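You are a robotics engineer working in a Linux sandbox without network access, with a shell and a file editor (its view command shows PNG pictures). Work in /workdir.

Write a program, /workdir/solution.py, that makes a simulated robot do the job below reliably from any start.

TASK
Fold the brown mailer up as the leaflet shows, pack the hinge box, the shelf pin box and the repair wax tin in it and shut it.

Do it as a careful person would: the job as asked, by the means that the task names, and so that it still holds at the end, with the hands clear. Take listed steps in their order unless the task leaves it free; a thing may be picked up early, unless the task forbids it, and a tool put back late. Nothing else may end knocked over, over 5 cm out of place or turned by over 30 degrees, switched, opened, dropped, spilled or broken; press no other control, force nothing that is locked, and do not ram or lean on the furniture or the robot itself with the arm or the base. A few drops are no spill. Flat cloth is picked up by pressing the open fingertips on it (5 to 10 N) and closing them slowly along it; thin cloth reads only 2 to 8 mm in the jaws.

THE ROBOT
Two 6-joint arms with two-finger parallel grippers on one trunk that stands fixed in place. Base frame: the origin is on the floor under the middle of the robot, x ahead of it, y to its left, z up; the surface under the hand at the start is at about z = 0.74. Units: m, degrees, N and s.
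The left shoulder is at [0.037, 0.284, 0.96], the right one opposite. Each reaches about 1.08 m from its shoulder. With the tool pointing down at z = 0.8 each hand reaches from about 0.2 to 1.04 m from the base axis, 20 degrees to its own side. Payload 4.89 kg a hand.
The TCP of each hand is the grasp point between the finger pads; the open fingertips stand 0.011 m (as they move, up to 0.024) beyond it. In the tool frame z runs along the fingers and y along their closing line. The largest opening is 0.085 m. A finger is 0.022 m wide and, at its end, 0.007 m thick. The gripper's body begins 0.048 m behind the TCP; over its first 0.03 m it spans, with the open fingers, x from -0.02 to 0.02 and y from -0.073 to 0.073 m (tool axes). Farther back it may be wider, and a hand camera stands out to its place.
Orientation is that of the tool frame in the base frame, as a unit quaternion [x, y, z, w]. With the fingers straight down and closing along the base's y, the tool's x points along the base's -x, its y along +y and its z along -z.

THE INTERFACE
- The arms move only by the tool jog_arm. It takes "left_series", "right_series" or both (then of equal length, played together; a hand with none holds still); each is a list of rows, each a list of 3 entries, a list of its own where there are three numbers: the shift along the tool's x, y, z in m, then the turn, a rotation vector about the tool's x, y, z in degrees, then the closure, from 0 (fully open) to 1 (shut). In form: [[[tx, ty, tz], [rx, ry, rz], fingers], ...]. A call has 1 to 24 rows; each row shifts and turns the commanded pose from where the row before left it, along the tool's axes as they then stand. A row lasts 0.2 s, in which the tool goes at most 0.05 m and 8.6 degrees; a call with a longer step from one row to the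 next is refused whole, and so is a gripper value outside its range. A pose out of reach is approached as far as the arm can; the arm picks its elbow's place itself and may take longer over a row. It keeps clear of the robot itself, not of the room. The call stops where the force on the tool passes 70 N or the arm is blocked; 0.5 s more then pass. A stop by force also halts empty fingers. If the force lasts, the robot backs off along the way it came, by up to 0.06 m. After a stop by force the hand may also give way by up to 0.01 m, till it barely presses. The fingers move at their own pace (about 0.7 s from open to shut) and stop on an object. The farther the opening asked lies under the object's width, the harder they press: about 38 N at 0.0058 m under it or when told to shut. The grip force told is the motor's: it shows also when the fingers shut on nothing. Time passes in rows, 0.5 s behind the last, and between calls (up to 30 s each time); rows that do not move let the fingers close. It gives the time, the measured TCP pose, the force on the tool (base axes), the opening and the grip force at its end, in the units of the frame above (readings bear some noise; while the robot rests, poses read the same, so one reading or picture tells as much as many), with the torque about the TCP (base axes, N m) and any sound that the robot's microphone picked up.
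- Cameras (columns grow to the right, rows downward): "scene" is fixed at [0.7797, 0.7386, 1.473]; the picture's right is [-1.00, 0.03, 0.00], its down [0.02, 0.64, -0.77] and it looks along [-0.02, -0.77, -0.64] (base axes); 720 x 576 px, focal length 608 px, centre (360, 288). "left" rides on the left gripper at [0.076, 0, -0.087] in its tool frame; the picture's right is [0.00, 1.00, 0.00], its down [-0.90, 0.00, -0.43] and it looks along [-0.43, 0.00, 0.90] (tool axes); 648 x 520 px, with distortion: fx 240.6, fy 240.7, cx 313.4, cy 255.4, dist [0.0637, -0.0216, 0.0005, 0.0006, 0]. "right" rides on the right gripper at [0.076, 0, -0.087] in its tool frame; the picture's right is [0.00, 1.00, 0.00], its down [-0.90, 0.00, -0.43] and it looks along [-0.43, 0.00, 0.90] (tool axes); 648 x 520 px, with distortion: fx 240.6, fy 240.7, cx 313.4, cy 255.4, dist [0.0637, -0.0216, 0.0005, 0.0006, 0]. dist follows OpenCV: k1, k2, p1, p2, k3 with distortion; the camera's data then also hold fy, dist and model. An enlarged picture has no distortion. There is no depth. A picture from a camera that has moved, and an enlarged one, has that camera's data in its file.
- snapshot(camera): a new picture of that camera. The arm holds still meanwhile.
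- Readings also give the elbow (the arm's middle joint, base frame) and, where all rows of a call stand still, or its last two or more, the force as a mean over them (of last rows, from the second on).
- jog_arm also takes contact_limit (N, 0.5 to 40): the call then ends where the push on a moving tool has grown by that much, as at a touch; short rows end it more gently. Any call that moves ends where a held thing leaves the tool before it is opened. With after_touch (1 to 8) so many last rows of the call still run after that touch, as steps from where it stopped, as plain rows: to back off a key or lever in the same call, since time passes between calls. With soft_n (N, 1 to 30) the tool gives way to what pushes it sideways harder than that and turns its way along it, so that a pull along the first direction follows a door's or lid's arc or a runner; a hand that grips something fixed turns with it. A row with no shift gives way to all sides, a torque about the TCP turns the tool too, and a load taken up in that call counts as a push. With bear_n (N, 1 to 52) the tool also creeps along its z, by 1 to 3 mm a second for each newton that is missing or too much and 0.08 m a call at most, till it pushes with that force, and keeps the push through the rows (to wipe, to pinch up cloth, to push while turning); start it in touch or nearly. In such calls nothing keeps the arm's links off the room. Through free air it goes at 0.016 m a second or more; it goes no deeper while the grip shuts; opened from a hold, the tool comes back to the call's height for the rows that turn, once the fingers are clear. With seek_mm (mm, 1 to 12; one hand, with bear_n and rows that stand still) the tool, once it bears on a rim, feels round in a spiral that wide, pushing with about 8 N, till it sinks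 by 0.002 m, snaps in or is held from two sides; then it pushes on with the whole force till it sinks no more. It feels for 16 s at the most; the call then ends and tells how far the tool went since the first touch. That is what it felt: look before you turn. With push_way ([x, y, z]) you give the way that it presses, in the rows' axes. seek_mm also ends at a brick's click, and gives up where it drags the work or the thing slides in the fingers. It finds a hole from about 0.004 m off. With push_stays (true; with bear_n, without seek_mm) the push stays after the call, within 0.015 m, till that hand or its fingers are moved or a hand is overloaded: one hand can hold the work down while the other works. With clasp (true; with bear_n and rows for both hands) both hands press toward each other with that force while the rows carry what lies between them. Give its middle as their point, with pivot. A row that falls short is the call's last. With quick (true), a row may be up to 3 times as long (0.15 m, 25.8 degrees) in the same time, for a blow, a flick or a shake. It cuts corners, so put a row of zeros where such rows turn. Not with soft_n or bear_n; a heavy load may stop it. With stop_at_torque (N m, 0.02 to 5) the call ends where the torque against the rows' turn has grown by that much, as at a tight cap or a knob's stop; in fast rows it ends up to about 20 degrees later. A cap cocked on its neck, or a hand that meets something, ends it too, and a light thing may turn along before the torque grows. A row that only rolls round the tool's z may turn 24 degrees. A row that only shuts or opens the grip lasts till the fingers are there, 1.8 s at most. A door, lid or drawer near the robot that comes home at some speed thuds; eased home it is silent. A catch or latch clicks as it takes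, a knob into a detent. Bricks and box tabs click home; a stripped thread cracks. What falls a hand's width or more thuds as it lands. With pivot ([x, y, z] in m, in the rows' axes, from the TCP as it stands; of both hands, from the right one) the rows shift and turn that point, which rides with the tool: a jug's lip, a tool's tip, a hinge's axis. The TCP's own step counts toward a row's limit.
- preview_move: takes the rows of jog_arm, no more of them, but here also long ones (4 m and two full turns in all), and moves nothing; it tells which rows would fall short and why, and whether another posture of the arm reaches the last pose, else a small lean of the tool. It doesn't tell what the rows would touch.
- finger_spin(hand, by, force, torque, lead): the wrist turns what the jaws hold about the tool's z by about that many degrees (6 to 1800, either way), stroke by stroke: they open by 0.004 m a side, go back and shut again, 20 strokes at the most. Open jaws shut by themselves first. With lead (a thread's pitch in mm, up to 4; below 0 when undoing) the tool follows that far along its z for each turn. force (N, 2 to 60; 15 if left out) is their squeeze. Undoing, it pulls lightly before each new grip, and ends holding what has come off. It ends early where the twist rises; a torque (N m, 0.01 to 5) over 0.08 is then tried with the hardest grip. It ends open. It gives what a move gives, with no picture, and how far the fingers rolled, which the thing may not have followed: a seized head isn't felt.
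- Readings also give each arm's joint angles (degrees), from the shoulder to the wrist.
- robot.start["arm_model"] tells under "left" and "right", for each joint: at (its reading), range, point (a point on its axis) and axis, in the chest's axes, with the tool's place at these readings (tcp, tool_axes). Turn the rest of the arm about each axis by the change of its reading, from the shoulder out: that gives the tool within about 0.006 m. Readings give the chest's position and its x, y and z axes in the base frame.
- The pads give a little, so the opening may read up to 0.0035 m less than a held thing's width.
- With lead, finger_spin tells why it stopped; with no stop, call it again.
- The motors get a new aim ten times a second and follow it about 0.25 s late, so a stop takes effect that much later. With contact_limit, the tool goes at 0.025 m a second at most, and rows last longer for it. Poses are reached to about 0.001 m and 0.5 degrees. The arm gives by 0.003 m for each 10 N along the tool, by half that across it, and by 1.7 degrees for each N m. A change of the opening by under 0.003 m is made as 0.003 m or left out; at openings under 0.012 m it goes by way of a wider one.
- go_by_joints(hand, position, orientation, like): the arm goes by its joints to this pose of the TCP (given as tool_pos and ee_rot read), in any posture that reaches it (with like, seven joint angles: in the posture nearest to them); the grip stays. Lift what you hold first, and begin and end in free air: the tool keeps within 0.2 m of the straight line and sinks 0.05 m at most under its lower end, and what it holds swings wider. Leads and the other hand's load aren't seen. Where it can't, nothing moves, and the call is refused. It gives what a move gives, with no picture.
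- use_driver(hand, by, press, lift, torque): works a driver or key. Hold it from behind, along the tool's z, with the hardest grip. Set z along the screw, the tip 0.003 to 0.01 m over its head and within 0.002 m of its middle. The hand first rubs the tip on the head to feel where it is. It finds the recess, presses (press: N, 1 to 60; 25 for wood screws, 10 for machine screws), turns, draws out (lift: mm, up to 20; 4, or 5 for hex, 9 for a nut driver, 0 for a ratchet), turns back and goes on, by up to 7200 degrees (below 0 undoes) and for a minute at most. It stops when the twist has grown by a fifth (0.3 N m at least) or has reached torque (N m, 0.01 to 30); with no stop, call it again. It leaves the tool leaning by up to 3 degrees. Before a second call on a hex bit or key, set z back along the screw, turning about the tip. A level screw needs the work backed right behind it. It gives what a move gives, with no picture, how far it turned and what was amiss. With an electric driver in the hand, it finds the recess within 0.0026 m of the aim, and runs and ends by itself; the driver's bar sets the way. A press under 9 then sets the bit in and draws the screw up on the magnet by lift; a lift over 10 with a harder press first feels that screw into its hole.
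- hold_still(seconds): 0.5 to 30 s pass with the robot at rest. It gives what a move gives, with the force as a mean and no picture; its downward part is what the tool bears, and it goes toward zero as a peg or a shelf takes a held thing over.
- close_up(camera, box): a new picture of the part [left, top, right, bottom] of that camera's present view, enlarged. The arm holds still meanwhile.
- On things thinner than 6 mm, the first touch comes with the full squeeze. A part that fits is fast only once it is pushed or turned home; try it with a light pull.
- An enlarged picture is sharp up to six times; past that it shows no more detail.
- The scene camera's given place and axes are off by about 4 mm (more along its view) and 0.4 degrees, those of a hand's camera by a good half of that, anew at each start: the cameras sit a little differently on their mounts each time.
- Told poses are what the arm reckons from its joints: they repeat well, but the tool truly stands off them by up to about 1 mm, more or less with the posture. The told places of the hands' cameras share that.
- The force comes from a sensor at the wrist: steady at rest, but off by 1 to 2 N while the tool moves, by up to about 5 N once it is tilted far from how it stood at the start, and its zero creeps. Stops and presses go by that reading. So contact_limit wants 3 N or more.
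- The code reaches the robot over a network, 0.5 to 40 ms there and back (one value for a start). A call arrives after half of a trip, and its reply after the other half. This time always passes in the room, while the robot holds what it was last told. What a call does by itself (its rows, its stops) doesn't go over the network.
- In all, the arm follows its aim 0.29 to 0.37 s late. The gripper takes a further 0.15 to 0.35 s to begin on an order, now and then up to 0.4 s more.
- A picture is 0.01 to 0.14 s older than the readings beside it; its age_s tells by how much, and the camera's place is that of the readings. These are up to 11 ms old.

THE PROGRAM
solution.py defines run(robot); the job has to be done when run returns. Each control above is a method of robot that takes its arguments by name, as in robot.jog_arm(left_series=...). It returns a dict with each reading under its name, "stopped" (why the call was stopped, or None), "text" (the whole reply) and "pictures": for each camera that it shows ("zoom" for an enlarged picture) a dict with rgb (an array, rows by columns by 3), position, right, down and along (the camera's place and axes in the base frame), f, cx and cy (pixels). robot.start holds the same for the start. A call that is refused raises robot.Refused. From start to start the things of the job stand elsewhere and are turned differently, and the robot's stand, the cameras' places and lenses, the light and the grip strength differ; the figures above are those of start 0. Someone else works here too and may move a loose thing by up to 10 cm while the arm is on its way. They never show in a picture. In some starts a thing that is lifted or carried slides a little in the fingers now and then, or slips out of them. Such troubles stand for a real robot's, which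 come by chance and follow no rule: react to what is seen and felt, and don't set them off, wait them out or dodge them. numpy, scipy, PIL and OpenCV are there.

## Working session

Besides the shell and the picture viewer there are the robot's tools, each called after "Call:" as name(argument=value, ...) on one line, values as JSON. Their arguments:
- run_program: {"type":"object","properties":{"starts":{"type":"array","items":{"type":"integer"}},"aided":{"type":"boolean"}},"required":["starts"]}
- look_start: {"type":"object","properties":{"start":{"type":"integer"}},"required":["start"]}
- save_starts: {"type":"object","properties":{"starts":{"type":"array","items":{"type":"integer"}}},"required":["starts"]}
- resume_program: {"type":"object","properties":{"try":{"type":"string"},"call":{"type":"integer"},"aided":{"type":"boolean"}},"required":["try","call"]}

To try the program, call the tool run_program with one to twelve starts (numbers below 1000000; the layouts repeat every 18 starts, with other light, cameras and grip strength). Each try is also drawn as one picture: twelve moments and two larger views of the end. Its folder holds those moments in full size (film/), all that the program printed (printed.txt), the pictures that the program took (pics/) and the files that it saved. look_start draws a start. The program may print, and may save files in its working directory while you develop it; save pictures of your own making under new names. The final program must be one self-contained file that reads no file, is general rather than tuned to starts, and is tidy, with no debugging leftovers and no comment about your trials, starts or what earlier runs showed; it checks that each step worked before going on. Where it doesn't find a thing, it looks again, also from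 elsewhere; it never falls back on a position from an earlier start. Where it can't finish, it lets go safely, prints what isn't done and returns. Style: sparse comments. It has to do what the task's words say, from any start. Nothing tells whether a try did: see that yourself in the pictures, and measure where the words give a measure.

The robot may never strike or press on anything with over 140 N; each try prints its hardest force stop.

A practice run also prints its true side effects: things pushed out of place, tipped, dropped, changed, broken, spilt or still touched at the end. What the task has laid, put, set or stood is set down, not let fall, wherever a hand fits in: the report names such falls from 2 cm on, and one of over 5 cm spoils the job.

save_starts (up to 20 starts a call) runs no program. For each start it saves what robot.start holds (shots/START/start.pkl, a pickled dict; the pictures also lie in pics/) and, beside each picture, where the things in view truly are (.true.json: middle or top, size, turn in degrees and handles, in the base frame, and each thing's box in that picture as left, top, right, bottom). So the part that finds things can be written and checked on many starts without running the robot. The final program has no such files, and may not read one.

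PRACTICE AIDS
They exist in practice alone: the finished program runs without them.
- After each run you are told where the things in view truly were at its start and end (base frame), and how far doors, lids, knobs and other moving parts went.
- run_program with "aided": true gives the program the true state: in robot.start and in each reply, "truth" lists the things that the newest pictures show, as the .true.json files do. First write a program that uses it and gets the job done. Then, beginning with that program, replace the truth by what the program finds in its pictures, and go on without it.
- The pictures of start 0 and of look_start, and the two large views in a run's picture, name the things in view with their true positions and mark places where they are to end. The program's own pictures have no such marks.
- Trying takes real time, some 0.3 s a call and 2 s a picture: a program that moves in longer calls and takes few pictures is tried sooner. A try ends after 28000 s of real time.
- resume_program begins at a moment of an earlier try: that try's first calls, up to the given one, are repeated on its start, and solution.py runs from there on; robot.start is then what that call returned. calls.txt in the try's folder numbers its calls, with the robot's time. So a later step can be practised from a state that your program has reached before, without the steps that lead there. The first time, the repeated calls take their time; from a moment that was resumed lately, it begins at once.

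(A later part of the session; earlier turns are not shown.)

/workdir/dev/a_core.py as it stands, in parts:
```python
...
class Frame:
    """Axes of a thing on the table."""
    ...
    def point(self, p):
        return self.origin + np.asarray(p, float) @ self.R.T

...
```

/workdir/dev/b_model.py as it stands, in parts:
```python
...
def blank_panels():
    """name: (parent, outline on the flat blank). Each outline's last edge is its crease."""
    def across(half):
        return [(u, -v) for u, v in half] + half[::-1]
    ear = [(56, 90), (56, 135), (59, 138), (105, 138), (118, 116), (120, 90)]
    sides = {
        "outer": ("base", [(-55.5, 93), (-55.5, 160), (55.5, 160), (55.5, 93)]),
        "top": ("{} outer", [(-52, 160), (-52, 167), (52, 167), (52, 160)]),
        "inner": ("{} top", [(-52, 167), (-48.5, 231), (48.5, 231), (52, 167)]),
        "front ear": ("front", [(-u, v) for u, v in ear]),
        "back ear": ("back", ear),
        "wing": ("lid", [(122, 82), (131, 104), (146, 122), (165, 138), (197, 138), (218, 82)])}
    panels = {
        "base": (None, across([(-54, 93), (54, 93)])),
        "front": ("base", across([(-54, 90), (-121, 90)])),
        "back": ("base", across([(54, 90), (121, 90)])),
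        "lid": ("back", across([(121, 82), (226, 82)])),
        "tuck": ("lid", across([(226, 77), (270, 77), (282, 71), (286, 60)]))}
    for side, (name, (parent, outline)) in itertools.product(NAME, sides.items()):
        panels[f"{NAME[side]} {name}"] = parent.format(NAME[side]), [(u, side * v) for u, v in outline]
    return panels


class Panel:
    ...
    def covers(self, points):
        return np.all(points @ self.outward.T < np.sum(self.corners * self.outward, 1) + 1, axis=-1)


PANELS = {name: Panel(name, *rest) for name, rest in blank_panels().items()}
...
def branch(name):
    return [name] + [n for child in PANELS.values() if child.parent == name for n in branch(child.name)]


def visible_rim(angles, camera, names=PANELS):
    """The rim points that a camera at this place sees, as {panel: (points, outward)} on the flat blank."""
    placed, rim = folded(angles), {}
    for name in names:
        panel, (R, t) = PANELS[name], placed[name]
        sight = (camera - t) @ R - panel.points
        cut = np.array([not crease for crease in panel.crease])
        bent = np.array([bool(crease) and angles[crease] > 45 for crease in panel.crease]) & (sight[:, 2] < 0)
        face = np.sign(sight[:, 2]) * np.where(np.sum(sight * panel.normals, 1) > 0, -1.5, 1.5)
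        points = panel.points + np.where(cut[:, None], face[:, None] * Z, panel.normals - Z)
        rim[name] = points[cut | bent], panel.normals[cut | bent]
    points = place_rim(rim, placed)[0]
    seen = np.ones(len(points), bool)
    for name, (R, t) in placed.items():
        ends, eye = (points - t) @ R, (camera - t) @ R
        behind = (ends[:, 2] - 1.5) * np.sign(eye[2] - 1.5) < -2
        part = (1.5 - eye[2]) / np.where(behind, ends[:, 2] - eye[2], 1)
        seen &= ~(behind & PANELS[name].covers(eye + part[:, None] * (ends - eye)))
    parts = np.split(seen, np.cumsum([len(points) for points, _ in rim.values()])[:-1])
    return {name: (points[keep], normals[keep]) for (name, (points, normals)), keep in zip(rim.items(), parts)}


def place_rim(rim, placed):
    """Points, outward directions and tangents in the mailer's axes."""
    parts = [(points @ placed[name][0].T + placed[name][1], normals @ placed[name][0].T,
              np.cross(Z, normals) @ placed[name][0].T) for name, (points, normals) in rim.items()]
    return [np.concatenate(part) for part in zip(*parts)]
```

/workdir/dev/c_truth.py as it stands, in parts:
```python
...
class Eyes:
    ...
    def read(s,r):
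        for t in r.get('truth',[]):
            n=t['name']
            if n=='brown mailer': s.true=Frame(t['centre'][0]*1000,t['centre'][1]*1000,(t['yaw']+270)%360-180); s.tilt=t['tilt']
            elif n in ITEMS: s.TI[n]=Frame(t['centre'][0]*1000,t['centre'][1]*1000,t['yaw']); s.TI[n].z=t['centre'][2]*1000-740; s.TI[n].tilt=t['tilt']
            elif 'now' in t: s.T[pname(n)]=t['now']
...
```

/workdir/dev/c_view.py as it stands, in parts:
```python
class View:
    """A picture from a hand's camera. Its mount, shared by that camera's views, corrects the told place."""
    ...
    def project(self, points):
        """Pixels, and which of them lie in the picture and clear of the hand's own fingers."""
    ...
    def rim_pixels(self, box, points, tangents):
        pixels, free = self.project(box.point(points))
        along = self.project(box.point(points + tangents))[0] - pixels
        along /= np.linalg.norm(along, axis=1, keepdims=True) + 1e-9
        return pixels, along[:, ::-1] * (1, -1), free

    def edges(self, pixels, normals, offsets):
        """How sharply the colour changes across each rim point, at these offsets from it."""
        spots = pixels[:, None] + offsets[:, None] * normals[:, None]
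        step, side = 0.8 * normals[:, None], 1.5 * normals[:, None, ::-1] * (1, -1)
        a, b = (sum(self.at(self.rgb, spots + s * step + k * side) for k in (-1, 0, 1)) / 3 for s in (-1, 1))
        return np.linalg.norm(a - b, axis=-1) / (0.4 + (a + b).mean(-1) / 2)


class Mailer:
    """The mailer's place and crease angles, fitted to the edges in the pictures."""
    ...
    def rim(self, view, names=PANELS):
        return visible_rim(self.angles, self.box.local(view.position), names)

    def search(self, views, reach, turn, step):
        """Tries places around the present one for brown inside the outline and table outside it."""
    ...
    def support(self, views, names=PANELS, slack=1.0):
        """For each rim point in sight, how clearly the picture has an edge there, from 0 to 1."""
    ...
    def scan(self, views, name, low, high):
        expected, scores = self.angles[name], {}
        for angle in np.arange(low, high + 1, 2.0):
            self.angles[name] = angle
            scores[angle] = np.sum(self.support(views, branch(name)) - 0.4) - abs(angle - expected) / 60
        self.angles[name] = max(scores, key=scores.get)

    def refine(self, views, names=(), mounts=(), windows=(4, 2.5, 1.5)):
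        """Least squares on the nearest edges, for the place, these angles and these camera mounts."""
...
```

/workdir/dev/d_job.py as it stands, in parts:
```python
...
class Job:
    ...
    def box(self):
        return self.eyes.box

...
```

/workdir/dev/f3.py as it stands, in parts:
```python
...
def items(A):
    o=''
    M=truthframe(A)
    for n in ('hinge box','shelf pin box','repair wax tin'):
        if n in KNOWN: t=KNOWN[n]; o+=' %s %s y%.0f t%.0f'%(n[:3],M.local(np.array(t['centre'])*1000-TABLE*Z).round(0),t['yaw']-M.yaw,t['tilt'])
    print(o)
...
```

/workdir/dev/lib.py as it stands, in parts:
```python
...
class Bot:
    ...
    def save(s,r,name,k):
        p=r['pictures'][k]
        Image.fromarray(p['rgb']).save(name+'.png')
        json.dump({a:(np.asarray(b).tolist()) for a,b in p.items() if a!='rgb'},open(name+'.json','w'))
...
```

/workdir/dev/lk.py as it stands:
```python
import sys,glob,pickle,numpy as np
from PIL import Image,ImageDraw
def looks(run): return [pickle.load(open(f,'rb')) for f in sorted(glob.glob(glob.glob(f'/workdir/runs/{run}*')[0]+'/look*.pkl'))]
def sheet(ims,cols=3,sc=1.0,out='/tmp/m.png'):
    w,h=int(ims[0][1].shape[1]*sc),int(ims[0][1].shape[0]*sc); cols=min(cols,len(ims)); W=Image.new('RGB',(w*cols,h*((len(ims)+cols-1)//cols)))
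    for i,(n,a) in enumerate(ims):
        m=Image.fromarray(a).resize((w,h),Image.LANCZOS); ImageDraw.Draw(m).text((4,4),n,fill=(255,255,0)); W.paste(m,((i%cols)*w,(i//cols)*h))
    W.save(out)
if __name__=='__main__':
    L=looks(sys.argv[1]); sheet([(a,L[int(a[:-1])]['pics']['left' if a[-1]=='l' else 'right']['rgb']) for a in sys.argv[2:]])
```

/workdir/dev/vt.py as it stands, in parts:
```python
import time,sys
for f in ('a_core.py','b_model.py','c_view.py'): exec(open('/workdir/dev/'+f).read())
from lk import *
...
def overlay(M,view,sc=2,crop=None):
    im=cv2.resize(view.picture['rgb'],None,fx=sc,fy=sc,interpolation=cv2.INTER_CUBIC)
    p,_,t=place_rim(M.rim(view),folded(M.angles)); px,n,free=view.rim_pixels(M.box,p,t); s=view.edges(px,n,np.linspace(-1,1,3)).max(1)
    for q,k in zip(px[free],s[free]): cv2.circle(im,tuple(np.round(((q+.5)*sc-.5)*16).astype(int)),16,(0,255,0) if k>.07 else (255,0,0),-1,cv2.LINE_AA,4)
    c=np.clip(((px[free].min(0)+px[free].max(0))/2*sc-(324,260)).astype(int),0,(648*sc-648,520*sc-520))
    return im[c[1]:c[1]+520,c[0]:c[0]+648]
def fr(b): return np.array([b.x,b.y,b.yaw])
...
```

View /tmp/m.png

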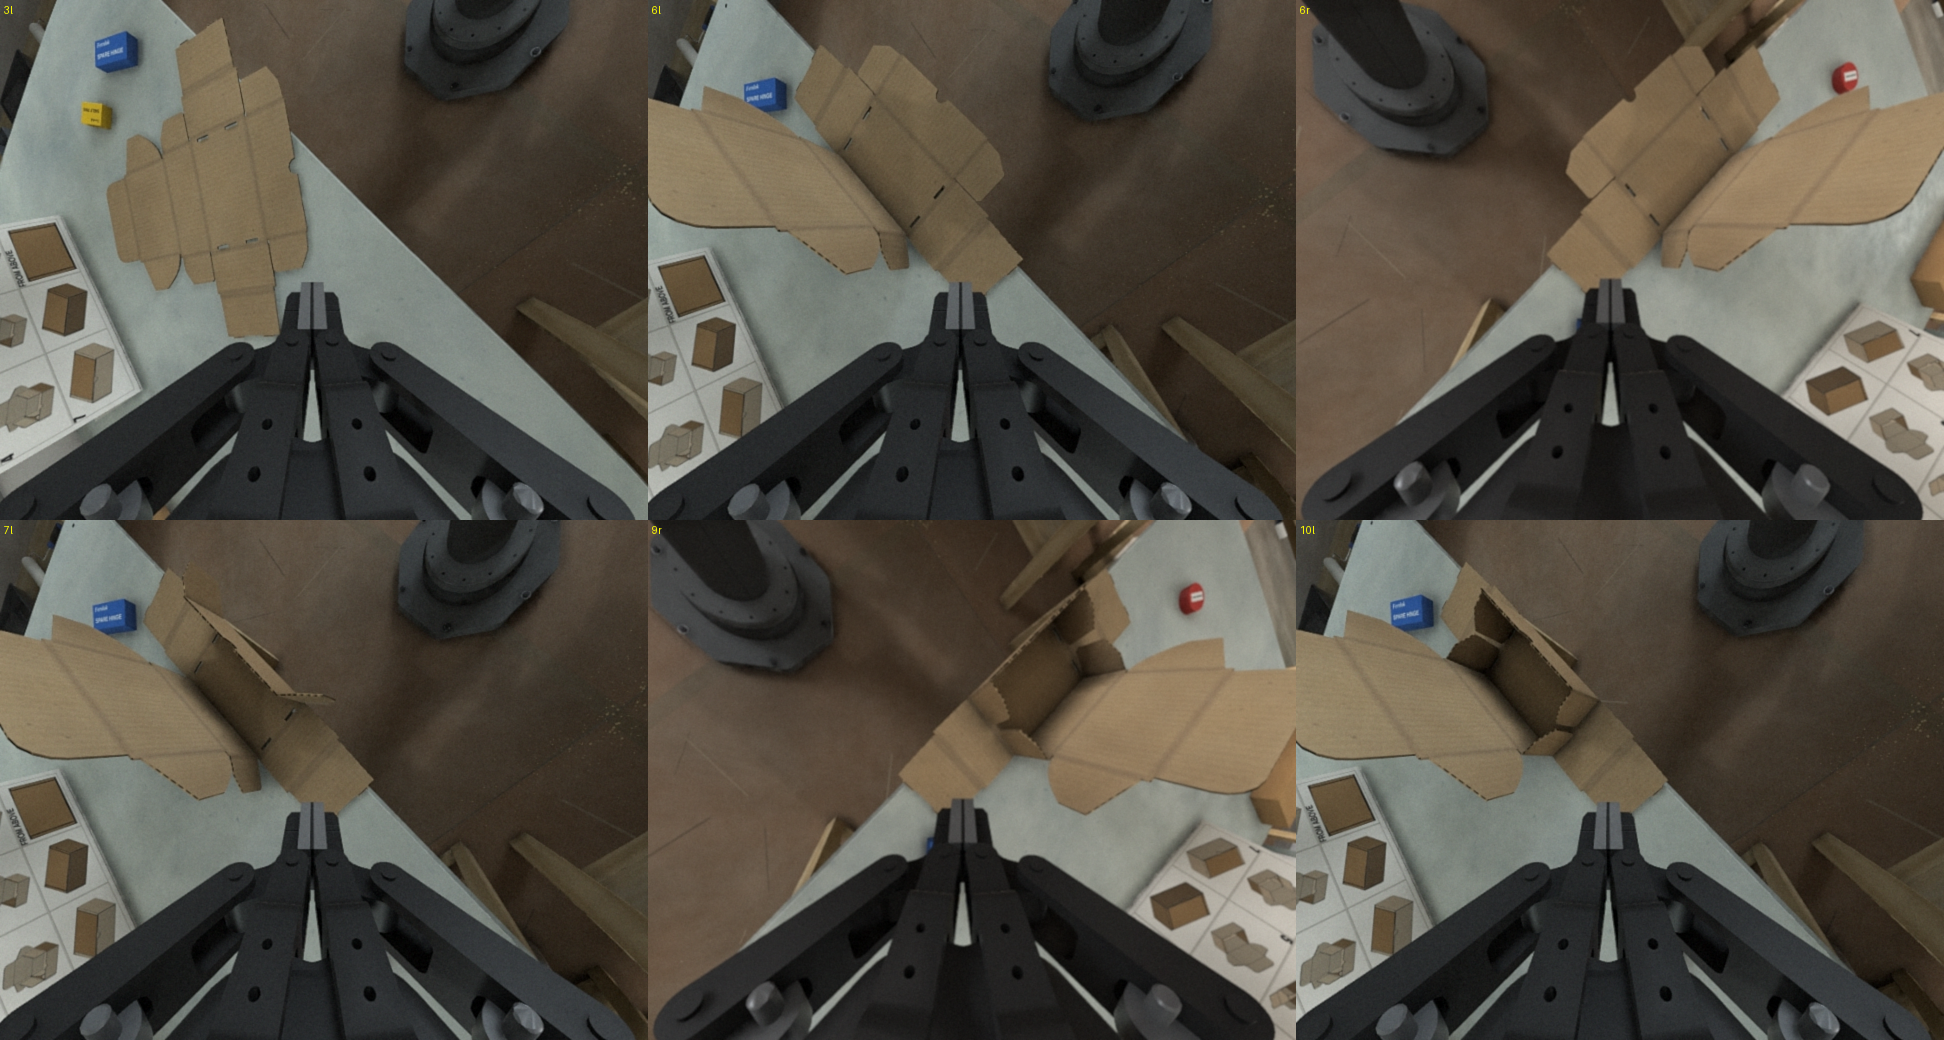

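```bash
cd /workdir/dev; cat > x1.py <<'EOF'
from vt import *
import collections
res=collections.defaultdict(list)
for run in ('032','033_start4','033_start1'):
    L=looks(run); mounts={'left':np.zeros(6),'right':np.zeros(6)}
    V=lambda l:[View(l['pics'][c],mounts[c]) for c in mounts]
    M=Mailer(); vs=V(L[0]); M.search(vs,168,180,24); M.search(vs,24,10,6)
    allv=[v for l in L[:4] for v in V(l)]
    for w in ((5,4,3),(3,2.5),(2,2),(2,1.5)):
        M.refine(allv,mounts=list(mounts.values()),windows=w); print(run,fr(M.box),L[0]['box'],mounts['left'],mounts['right'])
    for l in L[4:6]:
        N=Mailer(); N.box=Frame(*l['box']); vs=V(l); N.refine(vs); o=[fr(N.box)-l['box']]
        for v in vs: N.refine([v]); o.append(fr(N.box)-l['box'])
        print(o)
    for v in allv:
        for name,(pts,nn) in M.rim(v).items():
            if not len(pts): continue
            px,n,free=v.rim_pixels(M.box,pts,np.cross(Z,nn)); off=np.linspace(-3,3,31); s=v.edges(px,n,off)
            sc=np.sum((v.project(M.box.point(pts+nn))[0]-px)*n,1)
            for p,q,f,ss,k in zip(pts,nn,free,s,sc):
                if f and ss.max()>.1: res[(name.replace('left ','').replace('right ',''),int(np.degrees(np.arctan2(q[1]*np.sign(p[1]),q[0]))))].append((off[ss.argmax()]/k,p[0],abs(p[1])))
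for k,v in sorted(res.items()): v=np.array(v); print(k,len(v),'%.1f +-%.1f'%(np.median(v[:,0]),np.median(abs(v[:,0]-np.median(v[:,0])))*1.5),v[:,1:].mean(0))
EOF
python3 x1.py
```

```text
032 [761.75 143.17 -34.15] (761.0, 145.0, -34.0) [-1.08  2.96 -4.3  -0.05  0.07 -0.41] [-0.46 -0.1   1.09  0.03  0.27 -0.16]
032 [761.78 143.21 -34.15] (761.0, 145.0, -34.0) [-1.01  3.09 -4.3  -0.04  0.06 -0.42] [-0.38 -0.06  1.11  0.03  0.26 -0.17]
032 [761.71 143.19 -34.13] (761.0, 145.0, -34.0) [-0.97  3.01 -4.18 -0.05  0.05 -0.4 ] [-0.25 -0.03  1.09  0.04  0.25 -0.15]
032 [761.6  143.12 -34.1 ] (761.0, 145.0, -34.0) [-0.98  2.83 -3.94 -0.07  0.04 -0.36] [ 0.07  0.01  1.04  0.05  0.2  -0.12]
[array([ 0.11, -1.7 , -0.33]), array([ 0.3 , -1.75, -0.36]), array([ 0.13, -1.73, -0.37])]
[array([ 0.95, -1.14, -0.33]), array([ 0.91, -0.98, -0.41]), array([ 0.78, -1.13, -0.22])]
033_start4 [761.86 143.   -34.24] (761.0, 145.0, -34.0) [-1.41  3.52 -4.16 -0.01  0.14 -0.54] [-0.61 -0.21  1.04  0.    0.3  -0.17]
033_start4 [761.83 142.99 -34.24] (761.0, 145.0, -34.0) [-1.31  3.54 -4.09 -0.01  0.13 -0.54] [-0.52 -0.28  1.03 -0.    0.29 -0.16]
033_start4 [761.74 143.07 -34.2 ] (761.0, 145.0, -34.0) [-1.47  3.54 -4.04 -0.01  0.13 -0.51] [-0.39 -0.23  1.13  0.    0.27 -0.15]
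033_start4 [761.69 143.13 -34.17] (761.0, 145.0, -34.0) [-1.28  3.53 -3.88 -0.01  0.09 -0.48] [-0.2  -0.24  1.11  0.01  0.25 -0.13]
[array([ 0.45, -1.02, -0.29]), array([ 0.9 , -0.49, -0.41]), array([ 0.16, -1.27, -0.23])]
[array([-0.01, -0.88, -0.38]), array([ 0.24, -0.86, -0.48]), array([-0.31, -1.  , -0.27])]
033_start1 [764.9   57.05  -8.17] (765.0, 59.0, -8.0) [-3.1   1.05 -3.5   0.09 -0.25 -0.08] [-2.01  0.93  0.85  0.12  0.1   0.11]
033_start1 [764.87  57.06  -8.17] (765.0, 59.0, -8.0) [-3.12  1.02 -3.52  0.09 -0.25 -0.08] [-1.98  0.97  0.84  0.12  0.1   0.11]
033_start1 [764.85  57.07  -8.15] (765.0, 59.0, -8.0) [-2.99  0.98 -3.46  0.09 -0.27 -0.06] [-1.99  0.88  0.84  0.11  0.09  0.12]
033_start1 [764.88  56.98  -8.17] (765.0, 59.0, -8.0) [-3.    0.76 -3.38  0.07 -0.26 -0.06] [-1.92  0.61  0.86  0.09  0.09  0.11]
[array([-0.1 , -0.78, -0.23]), array([ 0.93, -0.25, -0.34]), array([-0.4 , -1.83, -0.11])]
[array([ 0.62, -1.4 ,  0.34]), array([ 1.34, -0.65,  0.19]), array([ 0.37, -1.75,  0.37])]
('back ear', -180) 157 -3.5 +-2.4 [ 56.   112.39]
('back ear', 4) 74 -1.2 +-1.4 [119.04 102.47]
('back ear', 30) 64 -1.4 +-1.1 [111.6  126.83]
('back ear', 90) 134 0.9 +-1.0 [ 81.59 138.  ]
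('front', -180) 156 0.0 +-0.4 [-121.     48.06]
('front', 180) 179 0.0 +-0.9 [-121.    50.2]
('front ear', 0) 155 -0.2 +-2.0 [-56.   113.08]
('front ear', 90) 170 0.8 +-1.1 [-82.49 138.  ]
('front ear', 149) 73 -1.1 +-1.2 [-111.46  127.08]
('front ear', 175) 74 -0.8 +-0.8 [-119.01  102.82]
('inner', 3) 189 -0.5 +-0.7 [ 50.19 200.02]
('inner', 90) 303 1.4 +-2.3 [ -0.02 231.  ]
('inner', 176) 226 -0.3 +-0.8 [-50.3  198.07]
('outer', -180) 229 -0.2 +-1.4 [-55.5 127.5]
('outer', 0) 202 1.7 +-2.5 [ 55.5  124.46]
('tuck', 0) 193 -0.5 +-0.8 [286.    30.04]
('tuck', 19) 30 -1.3 +-0.7 [284.   65.5]
('tuck', 63) 32 -1.1 +-0.9 [276.  74.]
('tuck', 90) 137 0.0 +-0.8 [247.8  77. ]
('wing', 20) 217 0.9 +-0.9 [207.36 110.37]
('wing', 90) 108 1.2 +-1.1 [181.1 138. ]
('wing', 130) 73 0.4 +-1.1 [155.43 129.95]
('wing', 140) 74 1.3 +-1.0 [138.4  112.88]
('wing', 157) 75 0.3 +-2.2 [126.65  93.37]
```

```bash
cd /workdir/dev; cat > x2.py <<'EOF'
from vt import *
L=looks('033_start1'); mounts={'left':np.zeros(6),'right':np.zeros(6)}
V=lambda l:[View(l['pics'][c],mounts[c]) for c in mounts]
M=Mailer(); M.box=Frame(*L[0]['box']); allv=[v for l in L[:4] for v in V(l)]
M.refine(allv,mounts=list(mounts.values()),windows=(5,4,3,2))
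k=2.4; U,Vv=np.meshgrid(np.arange(-135,300,1/k),np.arange(-245,245,1/k)); P=np.stack([U,Vv,0*U+3],-1)
acc=0;wt=0
for v in allv:
    px,free=v.project(M.box.point(P)); im=cv2.remap(v.picture['rgb'].astype(np.float32),px.astype(np.float32),None,cv2.INTER_CUBIC); w=free*(200/np.linalg.norm(M.box.point(P)-v.position,axis=-1))**4
    acc=acc+im*w[...,None]; wt=wt+w
im=np.clip(acc/(wt[...,None]+1e-9)*1.3,0,255).astype(np.uint8)
for p in PANELS.values():
    for q in p.points: cv2.circle(im,(int((q[0]+135)*k*16),int((q[1]+245)*k*16)),16,(255,0,0),-1,cv2.LINE_AA,4)
Image.fromarray(im).save('/tmp/m.png')
EOF
python3 x2.py
```

```text
(no output)
```

View /tmp/m.png

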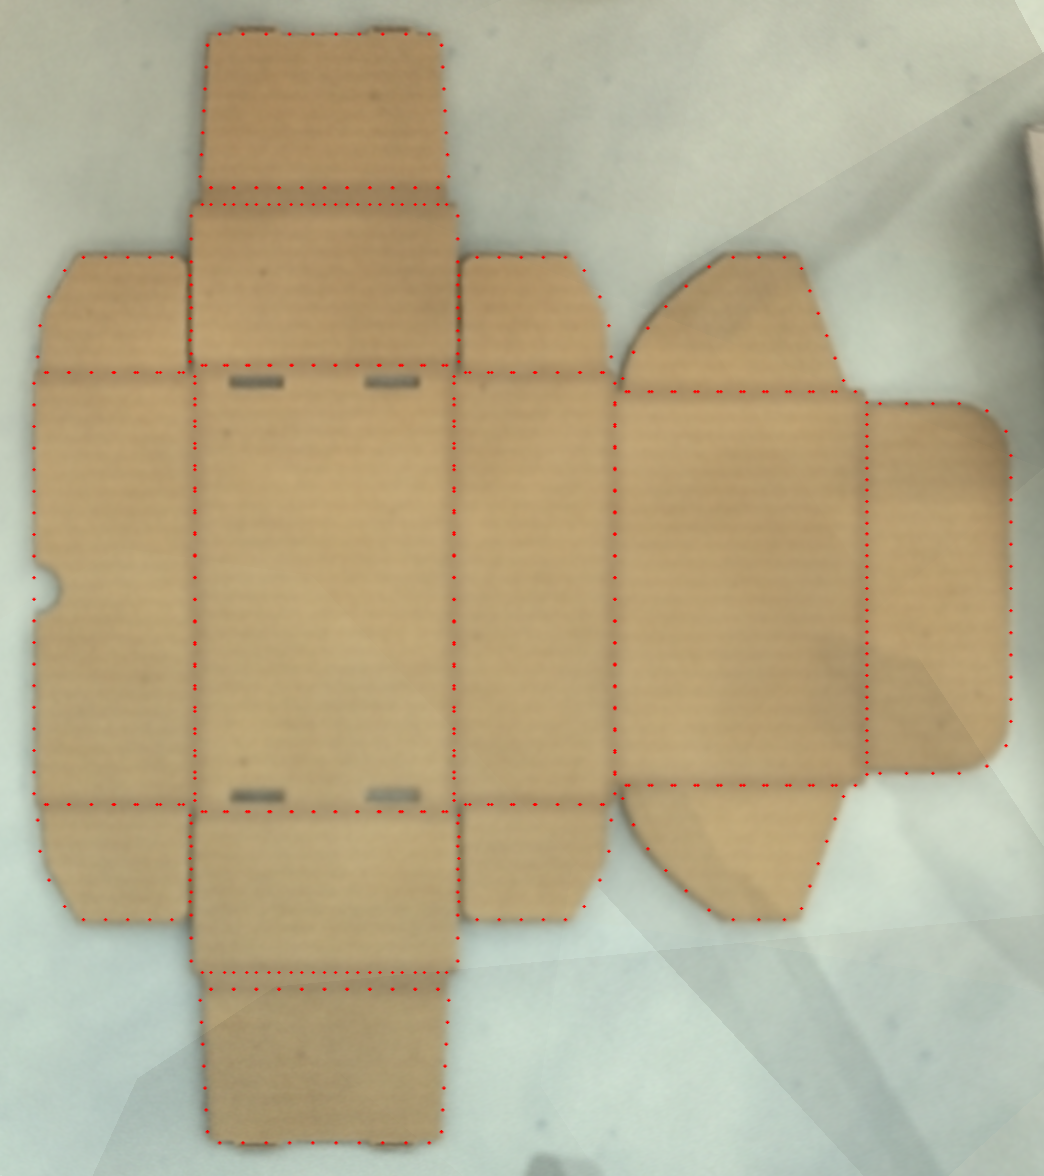

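```bash
cd /workdir/dev; python3 - <<'EOF'
s=open('b_model.py').read()
s=s.replace("ear = [(56, 90), (56, 135), (59, 138), (105, 138), (118, 116), (120, 90)]","ear = [(56, 90), (56, 135), (59, 138.5), (103.5, 138.5), (117, 116), (119, 90)]")
s=s.replace("[(122, 82), (131, 104), (146, 122), (165, 138), (197, 138), (218, 82)]","[(123, 82), (130, 104), (145, 122), (166, 139), (198, 139), (219, 82)]")
s=s.replace("(226, 77), (270, 77), (282, 71), (286, 60)","(226, 77), (268, 77), (281, 71), (285.5, 58)")
s=s.replace('''    points = place_rim(rim, placed)[0]
    seen''','''    points, outward, _ = place_rim(rim, placed)
    seen''')
s=s.replace('''        seen &= ~(behind & PANELS[name].covers(eye + part[:, None] * (ends - eye)))
''','''        seen &= ~(behind & PANELS[name].covers(eye + part[:, None] * (ends - eye)))
        beyond = ends + 3 * outward @ R
        seen &= ~((np.abs(beyond[:, 2] - 1.5) < 2.5) & PANELS[name].covers(beyond))
''')
open('b_model.py','w').write(s)
EOF
cat > x1.py <<'EOF'
from vt import *
import collections
def calib(L):
    mounts={'left':np.zeros(6),'right':np.zeros(6)}
    V=lambda l:[View(l['pics'][c],mounts[c]) for c in mounts]
    M=Mailer(); M.box=Frame(*L[0]['box']); allv=[v for l in L[:4] for v in V(l)]
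    M.refine(allv,mounts=list(mounts.values()),windows=(5,3,2)); print(fr(M.box)-L[0]['box'],mounts)
    return M,V
def curve(M,views,name,lo,hi):
    e=M.angles[name]; A=np.arange(lo,hi+1,2.); S=[]
    for a in A: M.angles[name]=a; S.append(np.sum(M.support(views,branch(name))-.4))
    M.angles[name]=e; S=np.array(S); b=S.argmax(); far=abs(A-A[b])>9
    return '%s %.0f(%.0f) 2nd %.0f(%.0f)'%(name,A[b],S[b],A[far][S[far].argmax()],S[far].max())
if __name__=='__main__':
  for run in ('033_start4','033_start1'):
    L=looks(run); M,V=calib(L); ims=[]
    for i,exp,names in ((6,{'back':92,'lid':-8,'left back ear':-35,'right back ear':-35},['back','lid','left back ear','right back ear']),(7,{'front':92,'left front ear':-35,'right front ear':-35},['front','left front ear','right front ear']),
         (8,{'left front ear':88,'left back ear':88,'front':86,'back':86},['front','back','left front ear','left back ear']),(9,{'right front ear':88,'right back ear':88},['front','back','right front ear','right back ear']),(10,{},['front','back']),(12,{},['front','back'])):
        vs=V(L[i]); M.angles.update(exp); t=time.time(); M.search(vs,12,4,4); b0=fr(M.box)-L[i]['box']
        M.refine(vs)
        for n in names:
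            print('    ',curve(M,vs,n,-50 if 'ear' in n or n=='lid' else 0,110)); M.scan(vs,n,-50 if 'ear' in n or n=='lid' else 0,110)
        mv=[n for n in M.angles if abs(M.angles[n])>1 or n in('lid','tuck')]
        M.refine(vs,mv); print(i,b0,fr(M.box)-L[i]['box'],' '.join('%s %.1f/%.0f'%(n,M.angles[n],L[i]['angles'].get(n,0)) for n in mv),'%.1fs sup %.2f'%(time.time()-t,M.support(vs).mean()))
        if i in(6,7,10): ims+=[(str(i),overlay(M,v)) for v in vs[:1]]
  sheet(ims)
EOF
python3 x1.py
```

```text
[ 0.82 -1.3  -0.24] {'left': array([-1.26,  3.11, -4.44, -0.05,  0.1 , -0.43]), 'right': array([-0.81, -0.65,  1.51, -0.05,  0.31, -0.14])}
     back 94(-22) 2nd 26(-27)
     lid -6(-11) 2nd 4(-19)
     left back ear -46(-2) 2nd -10(-2)
     right back ear 14(1) 2nd 24(-1)
6 [ 87.82  50.7  -31.91] [ 89.55  55.16 -32.93] back 92.7/159 lid -5.0/-24 tuck 0.4/1 left back ear -47.0/-36 right back ear 12.8/-40 3.5s sup 0.15
     front 48(-7) 2nd 22(-9)
     left front ear -12(0) 2nd -50(-0)
     right front ear -16(4) 2nd 0(3)
7 [ 82.55  47.16 -29.93] [ 82.28  45.57 -29.47] front 46.4/160 back 91.9/94 lid -4.2/-10 tuck 1.5/1 left front ear -10.7/-41 left back ear -47.0/-36 right front ear -11.8/-41 right back ear 14.1/-40 3.1s sup 0.22
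     front 30(-18) 2nd 12(-20)
     back 86(-18) 2nd 24(-23)
     left front ear -46(-0) 2nd -16(-1)
     left back ear 90(0) 2nd 100(-3)
8 [ 68.28  33.57 -28.47] [ 67.39  34.98 -28.9 ] front 29.2/83 back 85.2/86 lid -4.2/-10 tuck 1.9/1 left front ear -44.7/92 left back ear 88.8/85 right front ear -9.3/-41 right back ear 14.4/-40 3.0s sup 0.22
     front 8(-9) 2nd 18(-11)
     back 84(-14) 2nd 94(-22)
     right front ear 98(-4) 2nd 82(-4)
     right back ear 24(2) 2nd 82(2)
9 [ 75.39  30.98 -28.9 ] [ 75.82  32.32 -28.22] front 9.1/85 back 85.0/83 lid -5.5/-10 tuck -0.2/1 left front ear -44.7/92 left back ear 87.6/85 right front ear 94.9/88 right back ear 84.8/88 3.4s sup 0.24
     front 52(-3) 2nd 38(-4)
     back 54(-20) 2nd 92(-20)
10 [ 63.82  20.32 -30.89] [ 65.67  24.56 -32.05] front 53.0/85 back 90.8/83 lid -4.4/-10 tuck 0.4/1 left front ear -46.6/92 left back ear 88.5/85 right front ear 94.0/88 right back ear 86.3/88 1.8s sup 0.25
     front 54(-3) 2nd 38(-4)
     back 92(-15) 2nd 80(-23)
12 [ 57.67  17.56 -31.72] [ 61.07  15.44 -34.32] front 52.1/85 back 91.4/83 lid -4.3/-10 tuck 2.4/1 left front ear -48.6/92 left back ear 89.0/85 right front ear 94.9/88 right back ear 86.6/88 1.8s sup 0.26
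[-0.23 -1.81 -0.19] {'left': array([-3.03,  1.28, -3.28,  0.09, -0.28, -0.02]), 'right': array([-2.04,  0.82,  0.73,  0.09,  0.1 ,  0.1 ])}
     back 8(-18) 2nd 36(-20)
     lid 48(-8) 2nd -6(-9)
     left back ear -50(-2) 2nd -40(-5)
     right back ear -50(-1) 2nd -40(-1)
6 [160.77 -16.81 -11.19] [164.43 -17.74 -10.56] back 6.0/158 lid 51.2/-24 tuck 1.6/1 left back ear -48.0/-38 right back ear -47.6/-39 4.6s sup 0.20
     front 16(-6) 2nd 38(-13)
     left front ear -36(-4) 2nd -4(-4)
     right front ear -40(-1) 2nd 18(-3)
7 [169.43  -5.74 -12.89] [166.98  -7.76 -11.2 ] front 15.4/159 back 4.7/94 lid 52.1/-10 tuck 0.2/1 left front ear -36.0/-41 left back ear -48.0/-38 right front ear -40.9/-41 right back ear -47.2/-39 3.0s sup 0.21
     front 16(-10) 2nd 6(-13)
     back 2(-25) 2nd 42(-26)
     left front ear -4(-3) 2nd -46(-4)
     left back ear -50(-2) 2nd -40(-2)
8 [173.98  -3.76 -12.86] [171.66   2.69 -10.19] front 16.3/83 back 3.6/88 lid 49.2/-10 tuck -0.9/1 left front ear -3.2/92 left back ear -40.0/84 right front ear -37.4/-41 right back ear -47.2/-39 4.3s sup 0.21
     front 22(-7) 2nd 2(-11)
     back 0(-10) 2nd 22(-19)
     right front ear -38(-1) 2nd -48(-1)
     right back ear -50(-2) 2nd -40(-3)
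9 [162.66  14.69 -10.19] [166.59  15.78 -10.89] front 20.2/86 lid 48.7/-10 tuck 0.5/1 left front ear -3.4/92 left back ear -40.0/84 right front ear 53.9/88 right back ear -50.0/88 4.4s sup 0.27
     front 12(8) 2nd 22(1)
     back 0(-3) 2nd 48(-15)
10 [174.59   4.78  -8.23] [170.63   8.11  -8.5 ] front 12.1/86 lid 48.3/-10 tuck 1.2/1 left front ear -2.8/92 left back ear -40.0/84 right front ear 53.3/88 right back ear -50.0/88 2.1s sup 0.31
     front 20(1) 2nd 10(-3)
     back 0(1) 2nd 32(-15)
12 [166.63  21.11 -14.5 ] [167.02  17.9  -13.01] front 17.9/86 lid 48.4/-10 tuck -0.3/1 left front ear -3.0/92 left back ear -40.0/84 right front ear 53.0/88 right back ear -50.0/88 1.6s sup 0.31
```

View /tmp/m.png

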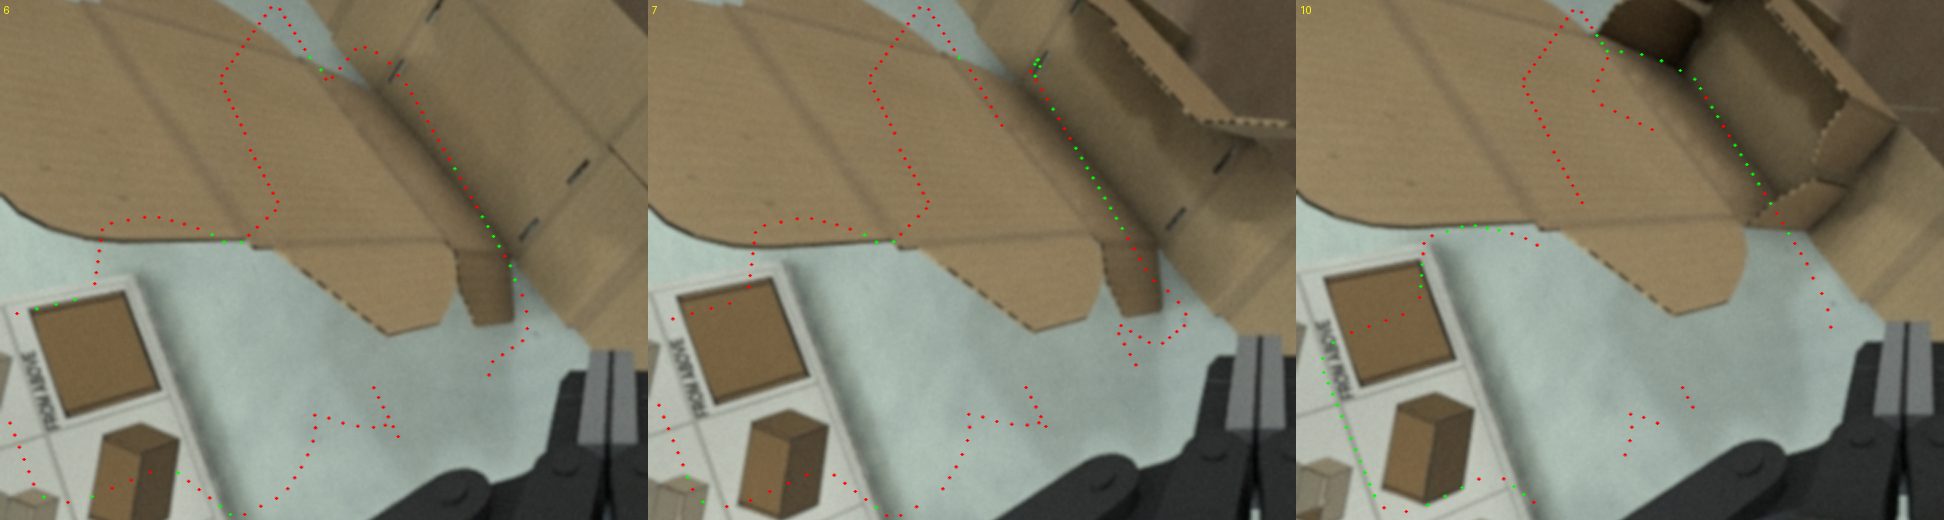

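```bash
cd /workdir/dev; sed -i "s/L=looks(run); M,V=calib(L); ims=\[\]/L=looks(run); M,V=calib(L); ims=[]; M.box=Frame(*L[5]['box'])/" x1.py; python3 x1.py | cut -c1-250 | sed 's/left /L/g; s/right /R/g; s/front ear/fe/g; s/back ear/be/g'
```

```text
[ 0.82 -1.3  -0.24] {'left': array([-1.26,  3.11, -4.44, -0.05,  0.1 , -0.43]), 'right': array([-0.81, -0.65,  1.51, -0.05,  0.31, -0.14])}
     back 94(57) 2nd 104(-21)
     lid -8(43) 2nd 42(-7)
     Lbe -36(7) 2nd -18(5)
     Rbe -36(6) 2nd -20(3)
6 [-2.    0.   -0.33] [ 0.89 -1.12  0.22] back 95.0/159 lid -9.0/-24 tuck -1.9/1 Lbe -36.3/-36 Rbe -39.6/-40 3.8s sup 0.93
     front 92(57) 2nd 82(18)
     Lfe -38(12) 2nd -28(1)
     Rfe -40(3) 2nd -8(-0)
7 [ 1.89 -1.12 -0.78] [-0.23 -1.07 -0.22] front 93.1/160 back 93.9/94 lid -9.0/-10 tuck -0.7/1 Lfe -37.3/-41 Lbe -36.9/-36 Rfe -40.4/-41 Rbe -40.1/-40 3.0s sup 0.91
     front 84(65) 2nd 94(11)
     back 86(60) 2nd 96(-17)
     Lfe 94(14) 2nd 84(11)
     Lbe 84(14) 2nd 52(7)
8 [ 1.77 -1.07 -0.55] [-0.01 -1.54 -0.43] front 83.9/83 back 86.1/86 lid -10.8/-10 tuck 0.8/1 Lfe 91.2/92 Lbe 84.2/85 Rfe -42.6/-41 Rbe -41.2/-40 4.5s sup 0.91
     front 84(90) 2nd 94(30)
     back 82(71) 2nd 92(-12)
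     Rfe 86(13) 2nd 96(8)
     Rbe 86(14) 2nd 96(12)
9 [-0.01 -1.54 -0.43] [ 0.1  -1.49 -0.4 ] front 84.5/85 back 82.4/83 lid -10.9/-10 tuck 0.4/1 Lfe 90.6/92 Lbe 83.8/85 Rfe 89.5/88 Rbe 90.4/88 3.7s sup 0.94
     front 92(86) 2nd 82(37)
     back 94(67) 2nd 84(-9)
10 [ 0.1  -1.49 -0.4 ] [ 0.75 -1.81 -0.35] front 91.6/85 back 93.4/83 lid -11.5/-10 tuck -0.3/1 Lfe 90.1/92 Lbe 84.6/85 Rfe 91.1/88 Rbe 91.0/88 2.2s sup 0.95
     front 94(88) 2nd 82(58)
     back 94(76) 2nd 84(-12)
12 [ 0.75 -0.81 -0.02] [ 0.02 -2.23 -0.25] front 92.9/85 back 93.1/83 lid -11.1/-10 tuck 1.6/1 Lfe 90.7/92 Lbe 84.6/85 Rfe 89.4/88 Rbe 90.8/88 1.9s sup 0.94
[-0.23 -1.81 -0.19] {'left': array([-3.03,  1.28, -3.28,  0.09, -0.28, -0.02]), 'right': array([-2.04,  0.82,  0.73,  0.09,  0.1 ,  0.1 ])}
     back 94(64) 2nd 84(-23)
     lid -8(48) 2nd 90(-0)
     Lbe -38(8) 2nd -18(5)
     Rbe -36(7) 2nd -46(4)
6 [-3.  0. -0.] [ 0.16 -1.02 -0.19] back 94.6/158 lid -9.7/-24 tuck -0.4/1 Lbe -38.3/-38 Rbe -38.3/-39 4.9s sup 0.94
     front 92(61) 2nd 82(20)
     Lfe -38(13) 2nd -48(3)
     Rfe -40(13) 2nd -30(1)
7 [ 1.16 -1.02  0.14] [ 0.05 -1.57 -0.32] front 92.6/159 back 93.8/94 lid -10.1/-10 tuck 0.5/1 Lfe -38.9/-41 Lbe -39.3/-38 Rfe -39.1/-41 Rbe -38.7/-39 2.7s sup 0.94
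     front 84(60) 2nd 108(16)
     back 86(66) 2nd 76(-19)
     Lfe -2(7) 2nd 88(6)
     Lbe 84(12) 2nd 50(8)
8 [-0.95 -1.57 -0.66] [ 0.69 -1.42 -0.3 ] front 83.1/83 back 86.8/88 lid -10.4/-10 tuck 1.7/1 Lfe 93.8/92 Lbe 83.6/84 Rfe -41.3/-41 Rbe -38.7/-39 3.6s sup 0.91
     front 80(41) 2nd 104(10)
     back 86(51) 2nd 96(-5)
     Rfe 88(6) 2nd -4(3)
     Rbe 52(4) 2nd 82(3)
9 [ 7.69 -1.42 -0.3 ] [ 1.38 -1.86 -0.19] front 85.2/86 back 84.7/84 lid -11.5/-10 tuck 1.8/1 Lfe 91.8/92 Lbe 83.1/84 Rfe 87.2/88 Rbe 51.1/88 3.6s sup 0.89
     front 94(37) 2nd 84(9)
     back 92(34) 2nd 82(-6)
10 [-6.62 -0.86 -1.52] [ 0.01 -0.53 -0.53] front 90.3/86 back 93.1/84 lid -10.3/-10 tuck 0.0/1 Lfe 92.8/92 Lbe 82.5/84 Rfe 87.2/88 Rbe 52.3/88 2.0s sup 0.88
     front 94(79) 2nd 82(44)
     back 94(60) 2nd 84(-19)
12 [0.01 0.47 0.14] [ 0.68 -0.54 -0.44] front 93.2/86 back 92.5/84 lid -10.1/-10 tuck 0.5/1 Lfe 94.7/92 Lbe 82.8/84 Rfe 87.8/88 Rbe 53.0/88 1.7s sup 0.91
```

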